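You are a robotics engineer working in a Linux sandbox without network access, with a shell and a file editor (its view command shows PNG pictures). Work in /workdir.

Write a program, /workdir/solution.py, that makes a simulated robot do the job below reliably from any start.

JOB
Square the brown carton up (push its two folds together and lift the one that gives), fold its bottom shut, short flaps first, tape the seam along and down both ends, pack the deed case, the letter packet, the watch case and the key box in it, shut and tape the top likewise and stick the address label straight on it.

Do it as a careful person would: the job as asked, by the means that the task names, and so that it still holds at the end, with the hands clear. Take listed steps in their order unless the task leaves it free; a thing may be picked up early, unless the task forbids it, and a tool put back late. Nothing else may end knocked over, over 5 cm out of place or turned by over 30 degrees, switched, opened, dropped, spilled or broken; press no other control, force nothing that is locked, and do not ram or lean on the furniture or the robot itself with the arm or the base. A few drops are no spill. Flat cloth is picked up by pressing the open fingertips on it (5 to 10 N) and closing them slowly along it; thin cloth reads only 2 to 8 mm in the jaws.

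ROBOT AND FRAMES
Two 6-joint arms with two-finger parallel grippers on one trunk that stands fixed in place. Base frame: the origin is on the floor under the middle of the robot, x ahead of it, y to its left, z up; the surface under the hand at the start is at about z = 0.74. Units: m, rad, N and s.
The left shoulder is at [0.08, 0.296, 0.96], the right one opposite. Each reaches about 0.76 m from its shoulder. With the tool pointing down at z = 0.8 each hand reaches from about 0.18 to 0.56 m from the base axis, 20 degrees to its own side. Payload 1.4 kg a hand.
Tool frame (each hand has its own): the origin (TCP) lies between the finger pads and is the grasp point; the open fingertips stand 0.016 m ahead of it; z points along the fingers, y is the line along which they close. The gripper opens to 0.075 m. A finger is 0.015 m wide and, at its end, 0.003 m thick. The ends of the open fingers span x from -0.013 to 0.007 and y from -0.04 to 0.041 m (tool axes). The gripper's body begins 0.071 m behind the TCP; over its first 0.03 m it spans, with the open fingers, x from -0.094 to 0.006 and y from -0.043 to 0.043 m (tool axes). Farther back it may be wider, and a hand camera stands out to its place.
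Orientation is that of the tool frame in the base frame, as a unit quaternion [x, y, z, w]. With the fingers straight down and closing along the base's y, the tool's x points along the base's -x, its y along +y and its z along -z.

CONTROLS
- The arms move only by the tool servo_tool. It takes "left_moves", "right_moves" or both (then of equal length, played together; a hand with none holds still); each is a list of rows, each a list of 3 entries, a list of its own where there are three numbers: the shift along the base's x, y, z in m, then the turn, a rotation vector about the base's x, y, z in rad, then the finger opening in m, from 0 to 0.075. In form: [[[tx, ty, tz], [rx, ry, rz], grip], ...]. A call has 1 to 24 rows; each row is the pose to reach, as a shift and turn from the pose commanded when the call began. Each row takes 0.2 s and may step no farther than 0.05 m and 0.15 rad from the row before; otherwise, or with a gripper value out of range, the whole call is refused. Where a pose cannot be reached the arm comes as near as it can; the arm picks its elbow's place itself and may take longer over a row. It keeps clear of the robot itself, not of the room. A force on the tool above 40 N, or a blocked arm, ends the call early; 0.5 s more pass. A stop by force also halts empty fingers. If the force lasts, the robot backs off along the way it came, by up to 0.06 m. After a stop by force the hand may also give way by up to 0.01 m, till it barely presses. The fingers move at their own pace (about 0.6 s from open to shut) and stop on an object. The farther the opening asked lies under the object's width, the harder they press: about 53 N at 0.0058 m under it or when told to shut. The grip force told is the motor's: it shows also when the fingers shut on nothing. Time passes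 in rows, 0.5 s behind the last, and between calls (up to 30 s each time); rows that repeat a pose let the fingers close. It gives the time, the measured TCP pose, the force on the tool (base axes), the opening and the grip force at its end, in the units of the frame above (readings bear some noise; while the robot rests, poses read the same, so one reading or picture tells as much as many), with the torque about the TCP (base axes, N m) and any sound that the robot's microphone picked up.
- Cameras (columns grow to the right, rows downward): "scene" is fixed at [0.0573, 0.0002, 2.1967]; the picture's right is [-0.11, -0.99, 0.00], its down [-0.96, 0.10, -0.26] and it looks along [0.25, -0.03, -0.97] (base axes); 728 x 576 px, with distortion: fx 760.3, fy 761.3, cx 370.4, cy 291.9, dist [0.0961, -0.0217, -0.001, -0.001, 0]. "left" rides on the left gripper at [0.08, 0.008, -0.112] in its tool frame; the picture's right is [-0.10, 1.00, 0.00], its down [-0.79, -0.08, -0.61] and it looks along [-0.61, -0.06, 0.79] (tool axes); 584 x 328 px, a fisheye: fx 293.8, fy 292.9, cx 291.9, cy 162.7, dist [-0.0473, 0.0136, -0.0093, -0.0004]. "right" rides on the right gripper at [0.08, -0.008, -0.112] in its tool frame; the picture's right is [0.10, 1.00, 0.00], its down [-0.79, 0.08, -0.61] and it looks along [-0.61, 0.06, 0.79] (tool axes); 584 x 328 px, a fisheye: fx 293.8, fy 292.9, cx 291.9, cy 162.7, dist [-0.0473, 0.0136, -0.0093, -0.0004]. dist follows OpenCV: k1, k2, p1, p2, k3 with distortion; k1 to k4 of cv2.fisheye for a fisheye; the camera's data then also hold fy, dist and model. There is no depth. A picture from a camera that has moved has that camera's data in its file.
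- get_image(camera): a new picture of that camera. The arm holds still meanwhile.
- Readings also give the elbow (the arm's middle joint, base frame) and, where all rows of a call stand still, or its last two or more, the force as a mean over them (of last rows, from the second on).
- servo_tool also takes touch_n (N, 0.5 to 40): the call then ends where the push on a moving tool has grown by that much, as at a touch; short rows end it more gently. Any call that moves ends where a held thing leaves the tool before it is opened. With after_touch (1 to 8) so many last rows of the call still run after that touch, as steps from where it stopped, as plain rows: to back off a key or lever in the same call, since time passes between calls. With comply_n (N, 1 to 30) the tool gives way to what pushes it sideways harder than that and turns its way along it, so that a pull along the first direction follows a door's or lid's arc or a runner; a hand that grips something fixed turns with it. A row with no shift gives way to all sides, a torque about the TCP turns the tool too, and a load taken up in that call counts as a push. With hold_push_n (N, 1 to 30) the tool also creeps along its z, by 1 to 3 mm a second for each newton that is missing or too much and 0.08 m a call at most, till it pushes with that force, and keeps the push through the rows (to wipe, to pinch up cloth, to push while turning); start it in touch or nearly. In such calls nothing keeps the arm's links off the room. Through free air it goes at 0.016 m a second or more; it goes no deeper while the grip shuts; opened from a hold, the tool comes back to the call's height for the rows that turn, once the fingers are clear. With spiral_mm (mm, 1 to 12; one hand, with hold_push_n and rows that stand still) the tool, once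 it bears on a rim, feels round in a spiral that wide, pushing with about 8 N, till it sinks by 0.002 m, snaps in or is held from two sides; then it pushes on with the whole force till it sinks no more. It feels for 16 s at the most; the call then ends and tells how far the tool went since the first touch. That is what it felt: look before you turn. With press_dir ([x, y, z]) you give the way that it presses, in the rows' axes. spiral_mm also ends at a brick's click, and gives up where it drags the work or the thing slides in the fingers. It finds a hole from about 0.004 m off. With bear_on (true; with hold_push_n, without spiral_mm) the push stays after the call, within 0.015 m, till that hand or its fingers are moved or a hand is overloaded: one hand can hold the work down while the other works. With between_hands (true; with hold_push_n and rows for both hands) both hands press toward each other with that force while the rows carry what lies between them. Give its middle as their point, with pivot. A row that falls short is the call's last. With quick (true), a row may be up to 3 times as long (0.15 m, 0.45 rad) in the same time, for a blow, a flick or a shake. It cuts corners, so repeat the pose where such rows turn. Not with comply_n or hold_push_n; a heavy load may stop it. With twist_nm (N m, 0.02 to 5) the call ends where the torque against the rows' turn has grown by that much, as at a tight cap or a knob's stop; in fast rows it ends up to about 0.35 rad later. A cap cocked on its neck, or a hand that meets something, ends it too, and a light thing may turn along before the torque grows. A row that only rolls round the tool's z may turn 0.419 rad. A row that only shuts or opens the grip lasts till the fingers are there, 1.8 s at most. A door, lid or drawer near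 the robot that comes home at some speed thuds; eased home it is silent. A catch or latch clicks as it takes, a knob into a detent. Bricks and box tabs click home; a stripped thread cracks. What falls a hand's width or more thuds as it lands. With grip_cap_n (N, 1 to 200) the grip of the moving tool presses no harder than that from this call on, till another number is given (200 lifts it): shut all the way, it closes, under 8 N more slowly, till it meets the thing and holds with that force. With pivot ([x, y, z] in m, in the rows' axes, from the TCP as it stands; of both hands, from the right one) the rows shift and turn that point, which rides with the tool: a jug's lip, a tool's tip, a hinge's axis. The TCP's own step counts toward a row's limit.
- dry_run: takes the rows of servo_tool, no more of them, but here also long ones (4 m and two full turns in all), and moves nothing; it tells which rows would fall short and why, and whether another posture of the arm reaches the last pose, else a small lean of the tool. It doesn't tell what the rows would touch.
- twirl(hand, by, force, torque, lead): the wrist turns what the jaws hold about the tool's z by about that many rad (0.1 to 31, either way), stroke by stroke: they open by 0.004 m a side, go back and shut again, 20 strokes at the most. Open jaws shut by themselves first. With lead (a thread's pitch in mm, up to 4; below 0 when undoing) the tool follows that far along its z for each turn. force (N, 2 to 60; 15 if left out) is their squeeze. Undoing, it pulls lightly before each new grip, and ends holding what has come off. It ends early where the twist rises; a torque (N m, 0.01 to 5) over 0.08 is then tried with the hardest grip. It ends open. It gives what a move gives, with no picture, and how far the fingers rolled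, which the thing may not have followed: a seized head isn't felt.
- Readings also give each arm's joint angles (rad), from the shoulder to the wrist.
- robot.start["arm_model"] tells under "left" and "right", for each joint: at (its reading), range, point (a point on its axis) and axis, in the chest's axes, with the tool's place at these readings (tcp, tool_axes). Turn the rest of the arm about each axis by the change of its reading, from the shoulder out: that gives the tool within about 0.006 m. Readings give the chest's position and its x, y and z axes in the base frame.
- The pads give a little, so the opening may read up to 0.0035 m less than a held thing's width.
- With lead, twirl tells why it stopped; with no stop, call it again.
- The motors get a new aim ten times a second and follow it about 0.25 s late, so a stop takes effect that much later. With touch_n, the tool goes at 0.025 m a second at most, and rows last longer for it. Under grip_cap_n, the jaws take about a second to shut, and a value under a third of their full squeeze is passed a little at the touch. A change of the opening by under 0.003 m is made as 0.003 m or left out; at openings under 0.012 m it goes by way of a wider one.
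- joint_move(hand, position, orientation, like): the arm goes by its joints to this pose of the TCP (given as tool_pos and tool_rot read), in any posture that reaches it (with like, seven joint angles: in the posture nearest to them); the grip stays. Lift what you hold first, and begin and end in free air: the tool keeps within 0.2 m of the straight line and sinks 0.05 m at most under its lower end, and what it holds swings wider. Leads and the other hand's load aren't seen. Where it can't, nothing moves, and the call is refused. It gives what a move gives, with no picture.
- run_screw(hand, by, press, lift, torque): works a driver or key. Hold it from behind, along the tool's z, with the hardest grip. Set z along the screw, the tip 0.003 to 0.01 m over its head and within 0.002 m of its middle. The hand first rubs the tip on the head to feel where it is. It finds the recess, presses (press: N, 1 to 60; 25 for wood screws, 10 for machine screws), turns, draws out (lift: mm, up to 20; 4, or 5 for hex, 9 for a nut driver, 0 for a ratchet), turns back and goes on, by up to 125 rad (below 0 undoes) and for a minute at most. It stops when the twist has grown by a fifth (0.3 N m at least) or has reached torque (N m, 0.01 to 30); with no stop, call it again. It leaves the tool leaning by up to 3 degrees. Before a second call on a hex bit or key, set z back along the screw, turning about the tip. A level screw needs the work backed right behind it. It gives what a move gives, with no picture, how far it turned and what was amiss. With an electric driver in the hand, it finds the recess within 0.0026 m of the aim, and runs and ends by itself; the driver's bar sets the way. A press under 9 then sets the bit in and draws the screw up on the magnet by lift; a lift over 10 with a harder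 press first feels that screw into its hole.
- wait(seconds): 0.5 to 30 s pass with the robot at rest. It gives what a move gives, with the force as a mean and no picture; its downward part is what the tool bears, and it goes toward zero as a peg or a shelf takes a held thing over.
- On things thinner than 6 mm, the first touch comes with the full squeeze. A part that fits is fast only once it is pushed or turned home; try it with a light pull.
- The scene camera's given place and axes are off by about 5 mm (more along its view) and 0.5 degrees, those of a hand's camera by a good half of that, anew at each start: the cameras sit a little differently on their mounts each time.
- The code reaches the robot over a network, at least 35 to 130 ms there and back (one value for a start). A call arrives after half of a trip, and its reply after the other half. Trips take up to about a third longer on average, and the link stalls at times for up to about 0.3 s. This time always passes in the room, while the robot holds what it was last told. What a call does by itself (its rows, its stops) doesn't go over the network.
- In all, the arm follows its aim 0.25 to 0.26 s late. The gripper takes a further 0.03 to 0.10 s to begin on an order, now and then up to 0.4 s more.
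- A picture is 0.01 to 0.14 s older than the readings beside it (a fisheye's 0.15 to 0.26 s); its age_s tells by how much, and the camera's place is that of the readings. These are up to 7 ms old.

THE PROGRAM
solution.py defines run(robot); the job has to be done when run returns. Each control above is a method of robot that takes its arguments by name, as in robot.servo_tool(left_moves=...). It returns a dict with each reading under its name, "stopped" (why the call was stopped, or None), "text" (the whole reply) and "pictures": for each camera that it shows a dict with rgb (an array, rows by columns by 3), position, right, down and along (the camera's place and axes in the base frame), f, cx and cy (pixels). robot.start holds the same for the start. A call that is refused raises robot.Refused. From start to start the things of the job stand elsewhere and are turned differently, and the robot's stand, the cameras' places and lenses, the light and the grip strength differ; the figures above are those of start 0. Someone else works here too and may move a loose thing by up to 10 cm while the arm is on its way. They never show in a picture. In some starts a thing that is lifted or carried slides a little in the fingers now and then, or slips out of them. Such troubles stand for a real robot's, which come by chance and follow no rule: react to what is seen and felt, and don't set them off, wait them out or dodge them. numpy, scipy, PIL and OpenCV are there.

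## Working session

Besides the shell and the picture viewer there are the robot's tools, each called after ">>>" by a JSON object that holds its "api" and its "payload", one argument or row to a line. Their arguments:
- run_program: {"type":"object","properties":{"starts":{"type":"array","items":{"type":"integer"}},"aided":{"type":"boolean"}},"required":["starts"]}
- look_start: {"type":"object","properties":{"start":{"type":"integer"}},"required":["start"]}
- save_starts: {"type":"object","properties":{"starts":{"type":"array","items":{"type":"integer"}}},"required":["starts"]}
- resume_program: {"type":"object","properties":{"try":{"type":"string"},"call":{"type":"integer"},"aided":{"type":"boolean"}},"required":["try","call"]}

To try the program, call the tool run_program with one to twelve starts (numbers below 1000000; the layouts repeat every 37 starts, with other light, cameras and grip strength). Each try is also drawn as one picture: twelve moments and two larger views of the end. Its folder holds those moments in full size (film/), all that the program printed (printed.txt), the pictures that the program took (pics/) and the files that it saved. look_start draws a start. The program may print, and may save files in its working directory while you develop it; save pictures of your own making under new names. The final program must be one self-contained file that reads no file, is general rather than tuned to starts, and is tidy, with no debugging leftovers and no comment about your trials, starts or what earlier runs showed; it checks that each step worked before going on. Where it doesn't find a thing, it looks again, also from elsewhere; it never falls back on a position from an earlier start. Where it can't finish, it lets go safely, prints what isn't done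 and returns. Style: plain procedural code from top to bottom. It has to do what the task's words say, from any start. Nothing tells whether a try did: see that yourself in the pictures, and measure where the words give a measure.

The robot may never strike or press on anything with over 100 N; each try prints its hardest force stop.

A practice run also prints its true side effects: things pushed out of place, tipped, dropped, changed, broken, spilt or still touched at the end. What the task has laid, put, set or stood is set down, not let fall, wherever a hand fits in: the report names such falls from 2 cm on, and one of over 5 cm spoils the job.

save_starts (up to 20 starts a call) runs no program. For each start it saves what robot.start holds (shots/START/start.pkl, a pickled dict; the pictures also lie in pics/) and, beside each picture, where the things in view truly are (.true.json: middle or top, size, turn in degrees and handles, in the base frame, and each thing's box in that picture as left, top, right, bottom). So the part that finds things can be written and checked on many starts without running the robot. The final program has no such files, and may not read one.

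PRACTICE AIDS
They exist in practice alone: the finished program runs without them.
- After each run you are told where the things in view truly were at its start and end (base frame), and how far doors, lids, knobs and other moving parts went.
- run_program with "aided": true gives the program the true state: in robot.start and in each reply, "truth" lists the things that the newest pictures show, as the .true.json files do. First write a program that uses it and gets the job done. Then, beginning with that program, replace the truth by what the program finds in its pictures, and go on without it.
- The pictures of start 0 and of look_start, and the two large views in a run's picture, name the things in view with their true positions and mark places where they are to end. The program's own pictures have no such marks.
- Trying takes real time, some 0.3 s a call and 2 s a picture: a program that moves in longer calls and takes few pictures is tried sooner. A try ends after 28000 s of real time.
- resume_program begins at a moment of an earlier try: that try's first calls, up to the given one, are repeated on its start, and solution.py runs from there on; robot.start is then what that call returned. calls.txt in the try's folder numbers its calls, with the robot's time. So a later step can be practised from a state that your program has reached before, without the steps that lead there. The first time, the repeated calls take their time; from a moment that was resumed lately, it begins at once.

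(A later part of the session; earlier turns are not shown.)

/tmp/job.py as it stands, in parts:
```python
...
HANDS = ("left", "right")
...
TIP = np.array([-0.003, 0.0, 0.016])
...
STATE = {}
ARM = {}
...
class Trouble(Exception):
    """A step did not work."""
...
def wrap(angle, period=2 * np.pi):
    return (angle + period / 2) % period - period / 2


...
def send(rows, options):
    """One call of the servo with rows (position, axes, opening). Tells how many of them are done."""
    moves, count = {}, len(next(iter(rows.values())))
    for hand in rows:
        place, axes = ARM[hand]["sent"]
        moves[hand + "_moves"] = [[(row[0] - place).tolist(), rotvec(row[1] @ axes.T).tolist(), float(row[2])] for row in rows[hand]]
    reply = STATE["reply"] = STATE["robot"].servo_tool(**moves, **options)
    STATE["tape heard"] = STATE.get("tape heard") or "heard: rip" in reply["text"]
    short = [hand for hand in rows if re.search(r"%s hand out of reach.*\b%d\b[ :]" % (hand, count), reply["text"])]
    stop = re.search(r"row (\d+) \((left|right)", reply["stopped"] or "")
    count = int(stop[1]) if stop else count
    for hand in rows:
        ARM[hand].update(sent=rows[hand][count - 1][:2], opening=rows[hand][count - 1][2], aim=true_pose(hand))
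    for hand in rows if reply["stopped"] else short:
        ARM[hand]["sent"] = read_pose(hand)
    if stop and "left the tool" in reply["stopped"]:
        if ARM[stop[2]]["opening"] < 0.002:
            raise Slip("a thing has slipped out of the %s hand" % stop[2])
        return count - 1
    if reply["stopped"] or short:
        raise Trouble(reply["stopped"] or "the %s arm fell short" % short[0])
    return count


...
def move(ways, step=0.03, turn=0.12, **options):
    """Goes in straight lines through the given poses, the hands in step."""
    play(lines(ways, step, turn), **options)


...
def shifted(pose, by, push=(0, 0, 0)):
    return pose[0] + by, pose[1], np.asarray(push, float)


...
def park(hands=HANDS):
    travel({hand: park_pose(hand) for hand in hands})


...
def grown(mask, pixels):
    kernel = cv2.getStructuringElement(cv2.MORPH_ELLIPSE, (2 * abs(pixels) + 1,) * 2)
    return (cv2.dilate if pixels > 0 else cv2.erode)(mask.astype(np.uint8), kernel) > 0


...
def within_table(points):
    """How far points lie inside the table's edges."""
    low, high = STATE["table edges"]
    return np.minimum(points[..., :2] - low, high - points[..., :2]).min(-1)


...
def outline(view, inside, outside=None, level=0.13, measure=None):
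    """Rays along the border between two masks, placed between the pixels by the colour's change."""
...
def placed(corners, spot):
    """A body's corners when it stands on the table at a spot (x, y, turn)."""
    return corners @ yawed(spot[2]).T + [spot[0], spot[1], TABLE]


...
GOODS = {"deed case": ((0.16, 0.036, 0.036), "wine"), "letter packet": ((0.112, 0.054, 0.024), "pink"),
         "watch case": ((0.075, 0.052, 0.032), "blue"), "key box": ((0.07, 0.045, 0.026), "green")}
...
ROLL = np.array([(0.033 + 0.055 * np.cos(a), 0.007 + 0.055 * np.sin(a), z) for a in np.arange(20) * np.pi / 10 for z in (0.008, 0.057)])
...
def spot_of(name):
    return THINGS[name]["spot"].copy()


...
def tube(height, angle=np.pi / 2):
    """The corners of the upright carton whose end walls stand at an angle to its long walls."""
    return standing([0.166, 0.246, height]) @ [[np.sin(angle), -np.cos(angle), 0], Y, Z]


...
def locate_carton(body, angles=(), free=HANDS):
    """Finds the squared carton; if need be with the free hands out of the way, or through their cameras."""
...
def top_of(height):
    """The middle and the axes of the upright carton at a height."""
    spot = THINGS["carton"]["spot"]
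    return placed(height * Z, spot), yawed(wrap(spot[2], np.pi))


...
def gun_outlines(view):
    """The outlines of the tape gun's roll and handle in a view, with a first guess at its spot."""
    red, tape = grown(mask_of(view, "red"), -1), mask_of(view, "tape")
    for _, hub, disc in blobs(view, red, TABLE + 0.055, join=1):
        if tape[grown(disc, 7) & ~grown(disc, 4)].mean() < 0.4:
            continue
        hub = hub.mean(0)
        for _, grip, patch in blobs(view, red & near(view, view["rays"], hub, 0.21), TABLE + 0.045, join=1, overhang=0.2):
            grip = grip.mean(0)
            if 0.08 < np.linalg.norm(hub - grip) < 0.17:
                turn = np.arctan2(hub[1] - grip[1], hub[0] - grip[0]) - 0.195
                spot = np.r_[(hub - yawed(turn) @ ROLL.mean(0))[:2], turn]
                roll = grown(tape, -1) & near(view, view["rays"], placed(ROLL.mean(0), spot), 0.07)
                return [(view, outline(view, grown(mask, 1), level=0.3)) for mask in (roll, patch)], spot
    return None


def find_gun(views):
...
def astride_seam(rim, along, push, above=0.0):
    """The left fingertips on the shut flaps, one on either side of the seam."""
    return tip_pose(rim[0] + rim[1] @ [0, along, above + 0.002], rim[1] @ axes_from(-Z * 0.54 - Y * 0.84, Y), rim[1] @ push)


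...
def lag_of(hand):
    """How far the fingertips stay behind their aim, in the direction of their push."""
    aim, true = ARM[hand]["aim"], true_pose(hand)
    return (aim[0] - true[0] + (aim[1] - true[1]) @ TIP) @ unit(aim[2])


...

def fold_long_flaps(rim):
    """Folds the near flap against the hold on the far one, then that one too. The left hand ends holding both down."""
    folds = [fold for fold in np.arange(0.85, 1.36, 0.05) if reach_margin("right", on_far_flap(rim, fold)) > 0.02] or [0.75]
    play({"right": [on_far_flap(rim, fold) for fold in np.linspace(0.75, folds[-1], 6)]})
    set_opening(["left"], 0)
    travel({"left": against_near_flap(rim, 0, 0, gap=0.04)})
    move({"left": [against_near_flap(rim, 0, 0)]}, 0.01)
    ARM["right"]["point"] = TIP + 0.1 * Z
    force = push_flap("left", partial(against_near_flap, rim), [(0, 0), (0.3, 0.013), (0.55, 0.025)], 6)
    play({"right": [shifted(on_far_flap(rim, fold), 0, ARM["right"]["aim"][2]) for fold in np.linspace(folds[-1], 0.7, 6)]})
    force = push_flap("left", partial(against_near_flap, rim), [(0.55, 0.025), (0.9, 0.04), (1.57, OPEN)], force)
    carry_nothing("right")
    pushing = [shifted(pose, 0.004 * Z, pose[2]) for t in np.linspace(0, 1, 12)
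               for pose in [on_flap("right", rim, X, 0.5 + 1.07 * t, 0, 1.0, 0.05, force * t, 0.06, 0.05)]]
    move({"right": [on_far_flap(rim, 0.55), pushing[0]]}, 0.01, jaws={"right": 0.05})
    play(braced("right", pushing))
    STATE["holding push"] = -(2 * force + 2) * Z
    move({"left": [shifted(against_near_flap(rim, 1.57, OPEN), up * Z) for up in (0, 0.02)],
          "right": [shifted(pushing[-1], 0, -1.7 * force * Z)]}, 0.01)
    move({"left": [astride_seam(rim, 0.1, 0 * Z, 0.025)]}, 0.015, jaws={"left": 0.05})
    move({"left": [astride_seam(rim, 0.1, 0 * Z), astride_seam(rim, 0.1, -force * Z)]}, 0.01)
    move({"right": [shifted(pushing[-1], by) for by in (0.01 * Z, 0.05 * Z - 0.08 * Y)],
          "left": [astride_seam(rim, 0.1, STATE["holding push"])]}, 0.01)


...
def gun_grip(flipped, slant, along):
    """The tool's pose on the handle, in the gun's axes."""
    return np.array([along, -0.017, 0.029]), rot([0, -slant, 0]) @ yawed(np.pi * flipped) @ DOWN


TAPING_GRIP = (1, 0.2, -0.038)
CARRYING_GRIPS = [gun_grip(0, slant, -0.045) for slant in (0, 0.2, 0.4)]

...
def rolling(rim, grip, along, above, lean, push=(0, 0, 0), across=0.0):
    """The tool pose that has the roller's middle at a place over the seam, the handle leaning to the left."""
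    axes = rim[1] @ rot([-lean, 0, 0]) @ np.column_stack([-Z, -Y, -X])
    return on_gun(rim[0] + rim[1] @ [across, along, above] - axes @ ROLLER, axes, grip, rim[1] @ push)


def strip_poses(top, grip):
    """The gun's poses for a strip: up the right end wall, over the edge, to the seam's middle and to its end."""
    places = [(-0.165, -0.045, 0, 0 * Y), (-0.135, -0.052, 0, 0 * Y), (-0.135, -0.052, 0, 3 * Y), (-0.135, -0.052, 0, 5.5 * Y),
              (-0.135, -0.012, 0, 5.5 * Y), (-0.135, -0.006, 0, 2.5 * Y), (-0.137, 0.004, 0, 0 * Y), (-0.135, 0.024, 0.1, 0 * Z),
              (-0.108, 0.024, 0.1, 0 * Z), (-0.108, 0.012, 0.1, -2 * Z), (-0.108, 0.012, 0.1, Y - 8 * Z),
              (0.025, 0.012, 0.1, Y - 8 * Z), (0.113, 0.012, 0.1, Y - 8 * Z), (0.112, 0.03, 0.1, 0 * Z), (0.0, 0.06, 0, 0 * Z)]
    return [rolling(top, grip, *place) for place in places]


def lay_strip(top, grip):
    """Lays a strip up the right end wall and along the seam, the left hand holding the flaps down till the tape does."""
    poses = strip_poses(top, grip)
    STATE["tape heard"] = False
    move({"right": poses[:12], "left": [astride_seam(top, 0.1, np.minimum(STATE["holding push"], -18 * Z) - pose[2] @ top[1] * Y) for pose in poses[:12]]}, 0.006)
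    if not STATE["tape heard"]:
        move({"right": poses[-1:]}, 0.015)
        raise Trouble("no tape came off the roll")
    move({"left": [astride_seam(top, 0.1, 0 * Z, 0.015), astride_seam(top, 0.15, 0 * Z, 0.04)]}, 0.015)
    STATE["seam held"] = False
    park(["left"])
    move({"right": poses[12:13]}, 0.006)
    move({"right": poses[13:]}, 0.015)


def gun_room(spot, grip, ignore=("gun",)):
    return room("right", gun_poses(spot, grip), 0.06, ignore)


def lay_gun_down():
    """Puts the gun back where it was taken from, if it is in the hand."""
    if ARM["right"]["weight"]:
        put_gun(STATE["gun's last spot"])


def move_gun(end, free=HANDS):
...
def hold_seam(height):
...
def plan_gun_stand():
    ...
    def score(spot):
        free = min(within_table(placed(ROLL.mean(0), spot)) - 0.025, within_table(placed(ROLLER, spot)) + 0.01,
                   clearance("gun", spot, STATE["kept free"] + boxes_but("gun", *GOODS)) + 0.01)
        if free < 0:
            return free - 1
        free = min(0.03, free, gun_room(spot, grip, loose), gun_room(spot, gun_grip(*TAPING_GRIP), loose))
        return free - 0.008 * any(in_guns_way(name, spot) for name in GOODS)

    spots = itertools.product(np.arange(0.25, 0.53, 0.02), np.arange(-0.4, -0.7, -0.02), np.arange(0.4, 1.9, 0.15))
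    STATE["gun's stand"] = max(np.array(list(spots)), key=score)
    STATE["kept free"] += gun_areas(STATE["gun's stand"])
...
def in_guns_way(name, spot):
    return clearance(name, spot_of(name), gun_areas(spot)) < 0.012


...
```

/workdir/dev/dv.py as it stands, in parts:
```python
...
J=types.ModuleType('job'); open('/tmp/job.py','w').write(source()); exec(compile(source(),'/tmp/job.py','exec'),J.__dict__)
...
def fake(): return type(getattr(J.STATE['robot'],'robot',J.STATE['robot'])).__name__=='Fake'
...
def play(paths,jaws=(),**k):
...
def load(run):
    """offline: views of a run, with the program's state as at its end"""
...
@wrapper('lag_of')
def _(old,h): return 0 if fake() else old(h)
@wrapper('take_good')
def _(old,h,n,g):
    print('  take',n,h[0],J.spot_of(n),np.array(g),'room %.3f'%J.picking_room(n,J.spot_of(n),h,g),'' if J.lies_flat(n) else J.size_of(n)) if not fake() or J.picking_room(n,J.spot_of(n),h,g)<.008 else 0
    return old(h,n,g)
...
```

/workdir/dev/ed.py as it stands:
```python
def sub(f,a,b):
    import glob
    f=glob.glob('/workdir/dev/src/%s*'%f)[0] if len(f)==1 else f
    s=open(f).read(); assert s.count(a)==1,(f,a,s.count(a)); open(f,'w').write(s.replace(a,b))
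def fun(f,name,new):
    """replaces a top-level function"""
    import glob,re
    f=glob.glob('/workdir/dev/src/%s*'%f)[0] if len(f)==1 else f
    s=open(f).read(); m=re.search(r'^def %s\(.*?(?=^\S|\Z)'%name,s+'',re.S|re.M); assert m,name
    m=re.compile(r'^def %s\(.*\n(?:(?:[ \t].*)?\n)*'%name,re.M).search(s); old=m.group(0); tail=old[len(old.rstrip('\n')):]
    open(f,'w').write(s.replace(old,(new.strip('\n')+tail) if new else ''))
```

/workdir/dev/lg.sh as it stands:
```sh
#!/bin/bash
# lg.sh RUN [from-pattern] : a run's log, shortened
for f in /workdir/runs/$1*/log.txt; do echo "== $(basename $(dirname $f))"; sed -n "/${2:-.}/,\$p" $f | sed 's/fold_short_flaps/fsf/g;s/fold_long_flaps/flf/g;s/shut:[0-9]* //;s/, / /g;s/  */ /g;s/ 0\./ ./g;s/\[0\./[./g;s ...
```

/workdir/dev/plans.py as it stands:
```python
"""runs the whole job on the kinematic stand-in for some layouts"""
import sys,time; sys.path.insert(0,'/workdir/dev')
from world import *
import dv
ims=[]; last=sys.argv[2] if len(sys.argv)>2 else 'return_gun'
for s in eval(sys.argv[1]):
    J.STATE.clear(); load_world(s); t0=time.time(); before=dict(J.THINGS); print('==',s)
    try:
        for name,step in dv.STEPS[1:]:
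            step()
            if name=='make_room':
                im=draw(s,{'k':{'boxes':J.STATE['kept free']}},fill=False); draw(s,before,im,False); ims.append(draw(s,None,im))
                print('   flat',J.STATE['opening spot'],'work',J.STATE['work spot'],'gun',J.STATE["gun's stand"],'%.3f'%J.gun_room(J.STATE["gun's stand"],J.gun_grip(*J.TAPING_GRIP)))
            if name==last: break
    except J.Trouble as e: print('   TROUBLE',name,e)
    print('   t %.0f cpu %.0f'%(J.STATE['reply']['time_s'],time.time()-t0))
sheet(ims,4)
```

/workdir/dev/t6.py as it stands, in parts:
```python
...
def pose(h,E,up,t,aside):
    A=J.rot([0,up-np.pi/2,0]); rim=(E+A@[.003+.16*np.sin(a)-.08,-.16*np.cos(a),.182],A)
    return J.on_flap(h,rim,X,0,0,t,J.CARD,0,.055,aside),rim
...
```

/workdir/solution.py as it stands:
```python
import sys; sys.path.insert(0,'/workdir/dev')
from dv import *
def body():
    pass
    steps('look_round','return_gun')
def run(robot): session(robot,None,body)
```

View /workdir/v/a.png

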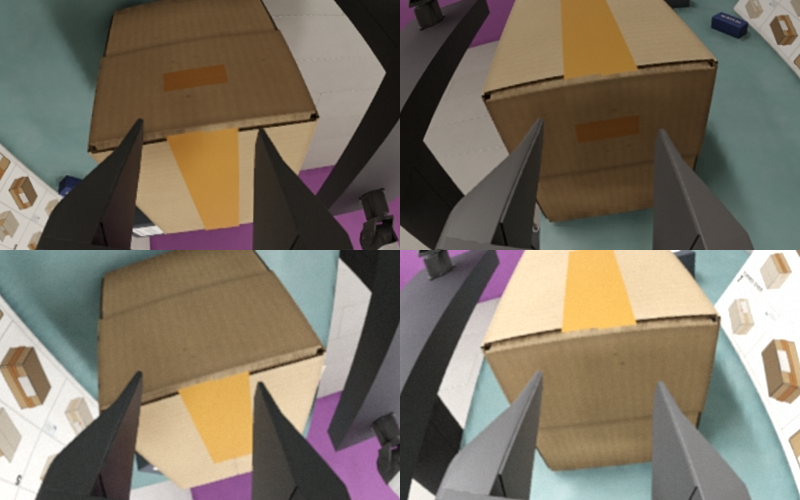

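```bash
cd /workdir && python - <<'E'
import sys; sys.path.insert(0,'dev')
from ed import *
sub('a','''    for hand in rows if reply["stopped"] else short:''','''    for hand in HANDS if reply["stopped"] else short:''')
sub('f','''    """How far the fingertips stay behind their aim, in the direction of their push."""''','''    """How far the point that bears on the work stays behind its aim, in the direction of its push."""''')
sub('f','(aim[1] - true[1]) @ TIP) @ unit','(aim[1] - true[1]) @ ARM[hand]["point"]) @ unit')
sub('g','gun_grip(0, slant, -0.045) for slant in (0, 0.2, 0.4)]','gun_grip(0, slant, 0.035 * slant - 0.065) for slant in (0.4, 0.2, 0)]')
fun('g','strip_poses','''
def strip_poses(top, grip):
    """The gun's poses for a strip: up the right end wall, over the edge, to the seam's middle and to its end."""
    places = [(-0.17, -0.045, 0, 0 * Y), (-0.135, -0.052, 0, 0 * Y), (-0.135, -0.052, 0, 3 * Y), (-0.135, -0.052, 0, 7 * Y),
              (-0.135, -0.012, 0, 7 * Y), (-0.135, -0.006, 0, 3 * Y), (-0.137, 0.004, 0, 0 * Y), (-0.135, 0.024, 0.1, 0 * Z),
              (-0.108, 0.024, 0.1, 0 * Z), (-0.108, 0.012, 0.1, -2 * Z), (-0.108, 0.012, 0.1, Y - 9 * Z),
              (0.025, 0.012, 0.1, Y - 9 * Z), (0.11, 0.012, 0.1, Y - 9 * Z), (0.11, 0.03, 0.1, 0 * Z), (0.0, 0.06, 0, 0 * Z)]
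    return [rolling(top, grip, *place) for place in places]
''')
fun('g','lay_strip','''
def lay_strip(top, grip):
    """Lays a strip up the right end wall and along the seam, the left hand holding the flaps down till the tape does."""
    def roll(poses):
        down = np.minimum(STATE["holding push"], -18 * Z)
        move({"right": poses, "left": [astride_seam(top, 0.1, down - pose[2] @ top[1] * Y) for pose in poses]}, 0.006)

    poses = strip_poses(top, grip)
    STATE["tape heard"] = False
    roll(poses[:4])
    lag = lag_of("right")
    if abs(lag) > 0.025:
        roll(poses[1::-1])
        raise Trouble("the roller has not met the end wall")
    poses = [shifted(pose, -lag * top[1] @ Y, pose[2]) for pose in poses]
    roll(poses[3:12])
    if not STATE["tape heard"]:
        move({"right": poses[-1:]}, 0.015)
        raise Trouble("no tape came off the roll")
    move({"left": [astride_seam(top, 0.1, 0 * Z, 0.015), astride_seam(top, 0.15, 0 * Z, 0.04)]}, 0.015)
    STATE["seam held"] = False
    park(["left"])
    move({"right": poses[12:13]}, 0.006)
    move({"right": poses[13:]}, 0.015)
''')
sub('g','''    lay_gun_down()
    if not STATE["seam held"]:
        hold_seam(height)
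    top, grip''','''    if STATE["seam held"]:
        play({"left": [astride_seam(top_of(height), 0.1, STATE["holding push"])]})
    lay_gun_down()
    if not STATE["seam held"]:
        hold_seam(height)
    locate_carton(tube(height), free=["right"])
    top, grip''')
sub('f','''    fold_long_flaps(rim)
    locate_carton(tube(height), free=["right"])
''','''    fold_long_flaps(rim)
''')
sub('d','''                return [(view, outline(view, grown(mask, 1), level=0.3)) for mask in (roll, patch)], spot
''','''                redness, blueness, light = cv2.split(view["colour"])
                behind = (redness < 0.45) & (blueness > -0.25) & (light > -0.7)
                return [(view, outline(view, grown(roll, 1), behind, 0.38, -blueness)),
                        (view, outline(view, grown(patch, 1), behind, 0.58, redness))], spot
''')
sub('j','''        return free - 0.008 * any(in_guns_way(name, spot) for name in GOODS)

    spots = itertools.product(np.arange(0.25, 0.53, 0.02), np.arange(-0.4, -0.7, -0.02), np.arange(0.4, 1.9, 0.15))
''','''        inside = min(0.15, within_table(placed(ROLL.mean(0), spot)))
        return free + 0.15 * inside - 0.008 * any(in_guns_way(name, spot) for name in GOODS)

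    turns = np.r_[0.4:1.9:0.15, -2.4:-1.3:0.15]
    spots = itertools.product(np.arange(0.25, 0.56, 0.025), np.arange(-0.36, -0.7, -0.025), turns)
''')
sub('j','free = min(0.03, free, gun_room','free = min(0.022, free, gun_room')
sub('dev/dv.py',"def _(old,h): return 0 if fake() else old(h)","def _(old,h):\n    if fake(): return 0\n    if J.ARM[h]['weight']: print('  wall lag %.1f'%(old(h)*1000),J.STATE['reply']['right_force'],J.STATE['reply']['left_force'])\n    return old(h)")
E
cat > /tmp/t.py <<'E'
import sys; sys.path.insert(0,'/workdir/dev')
from dv import *
for run in ('103_start40','103_start66','103_start63','103_start54'):
    V,_=load(run); out=[]
    for v in V:
        t={t['name']:t for t in v['truth'] or []}.get('red tape gun')
        if v['t']>85 and t and v['camera']=='right':
            r=J.find_gun([v]); s=r and J.spot_of('gun')
            out.append('%d:'%v['t']+('%.2f %s %d'%(J.STATE['fit'],((s[:2]-t['centre'][:2])*1000).round(),deg(J.wrap(s[2]-rad(t['yaw'])))) if r else 'no'))
    print(run,' | '.join(out))
E
python /tmp/t.py; dev/lg.sh 103_start39 '# make_room' 160 | sed 's/array//g'; python dev/plans.py 'range(0,37,2)' make_room | grep -v '^   t\|flat\|==' | cut -c1-150
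```

```text
103_start40 122:0.59 [-5. -4.] 0 | 145:0.73 [-12.   1.] 1 | 303:0.68 [-12.   2.] 2 | 311:0.79 [-6.  3.] 1 | 323:0.68 [-10.   1.] 0 | 331:0.78 [-6.  2.] 1 | 343:0.68 [-11.   1.] 0 | 352:0.81 [-6.  3.] 1 | 364:0.67 [-11.   1.] 0 | 372:0.83 [-6.  3.] 1
103_start66 88:no | 105:0.57 [-10.  -7.] 0 | 123:0.54 [-9. -8.] 0 | 289:0.84 [-8. -0.] 1 | 301:0.81 [-8.  0.] 2 | 315:no | 350:0.81 [-14.  -3.] 1 | 357:0.83 [-9. -0.] 1 | 371:no | 388:no
103_start63 93:0.77 [9. 5.] 2 | 104:no | 126:0.71 [11.  6.] 2 | 276:0.71 [11.  7.] 3 | 283:0.71 [13.  7.] 3 | 296:no | 364:0.61 [10.  8.] 3 | 371:0.70 [12.  7.] 3 | 382:0.66 [10.  7.] 3 | 390:0.70 [12.  8.] 3 | 401:0.62 [10.  8.] 3 | 408:0.73 [12.  7.] 3 | 421:no
103_start54 104:0.58 [11. -4.] 0 | 116:0.63 [12. -3.] 0 | 138:0.62 [ 6. -4.] 2 | 304:0.57 [ 3. -5.] 2 | 312:0.73 [ 8. -2.] 1 | 325:no | 438:no | 441:no | 444:0.68 [7. 1.] 4 | 451:0.77 [ 9. -0.] 1 | 464:no
== 103_start39
# make_room t104
 find key box scene [.696 .181 1.223] .90 err (([ 1. -4.]) 0)
 nudge key box [.696 .181 1.223] True
 find key box scene [.706 .176 .944] .95 err (([ 1. -3.]) -5)
 take key box l [.706 .176 .944] [ . .7 -.015 -.2 -.25 ] room .008 
 find key box left [.72 .181 1.029] .93 err (([15. 2.]) 0)
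 WARN {('l' 'ik'): (-1.0 3 4)} run:6 body:5 make_room:1915 put_aside:1727 take_good:1619
FAILED t125 RuntimeError('plate or ik') body:5 steps:243 make_room:1915 put_aside:1727 take_good:1619 move:281 play:36
end I [.425 .057 .823] | lewa 2
  nudge key box [ 0.695  0.185 -1.92 ] True
   WARN {('r', 'deed case'): (-0.003, 0, 5)} make_room:1934 move_gun:1521 take_gun:1428
  aside deed case [ 0.449 -0.537  2.234] False
  aside deed case [ 0.449 -0.537  2.234] False
   WARN {('r', 'deed case'): (-0.023, 4, 5)} make_room:1934 move_gun:1522 put_gun:1434
   WARN {('r', 'deed case'): (-0.035, 3, 4)} make_room:1934 move_gun:1522 put_gun:1435
  aside deed case [ 0.641 -0.36  -3.054] False
  aside deed case [ 0.641 -0.36  -3.054] False
  aside deed case [ 0.502 -0.57  -0.733] False
  aside deed case [ 0.502 -0.57  -0.733] False
   WARN {('r', 'deed case'): (-0.021, 4, 5)} make_room:1934 move_gun:1522 put_gun:1434
   WARN {('r', 'deed case'): (-0.032, 3, 4)} make_room:1934 move_gun:1522 put_gun:1435
  aside deed case [ 0.347 -0.553  1.396] False
  aside deed case [ 0.347 -0.553  1.396] False
   WARN {('r', 'deed case'): (-0.023, 4, 5)} make_room:1934 move_gun:1522 put_gun:1434
   WARN {('r', 'deed case'): (-0.028, 2, 4)} make_room:1934 move_gun:1522 put_gun:1435
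   WARN {('r', 'deed case'): (-0.022, 0, 1)} make_room:1934 move_gun:1522 put_gun:1437
   WARN {('r', 'deed case'): (-0.008, 0, 1)} make_room:1934 move_gun:1522 put_gun:1438 set_opening:300
  aside deed case [ 0.543 -0.485 -1.501] False
  aside deed case [ 0.543 -0.485 -1.501] False
   WARN {('r', 'deed case'): (-0.023, 4, 5)} make_room:1934 move_gun:1522 put_gun:1434
   WARN {('r', 'deed case'): (-0.029, 3, 4)} make_room:1934 move_gun:1522 put_gun:1435
  nudge key box [ 0.658  0.178 -1.99 ] False
  aside key box [ 0.658  0.178 -1.99 ] False
  nudge key box [ 0.658  0.178 -1.99 ] False
  aside key box [ 0.658  0.178 -1.99 ] False
```

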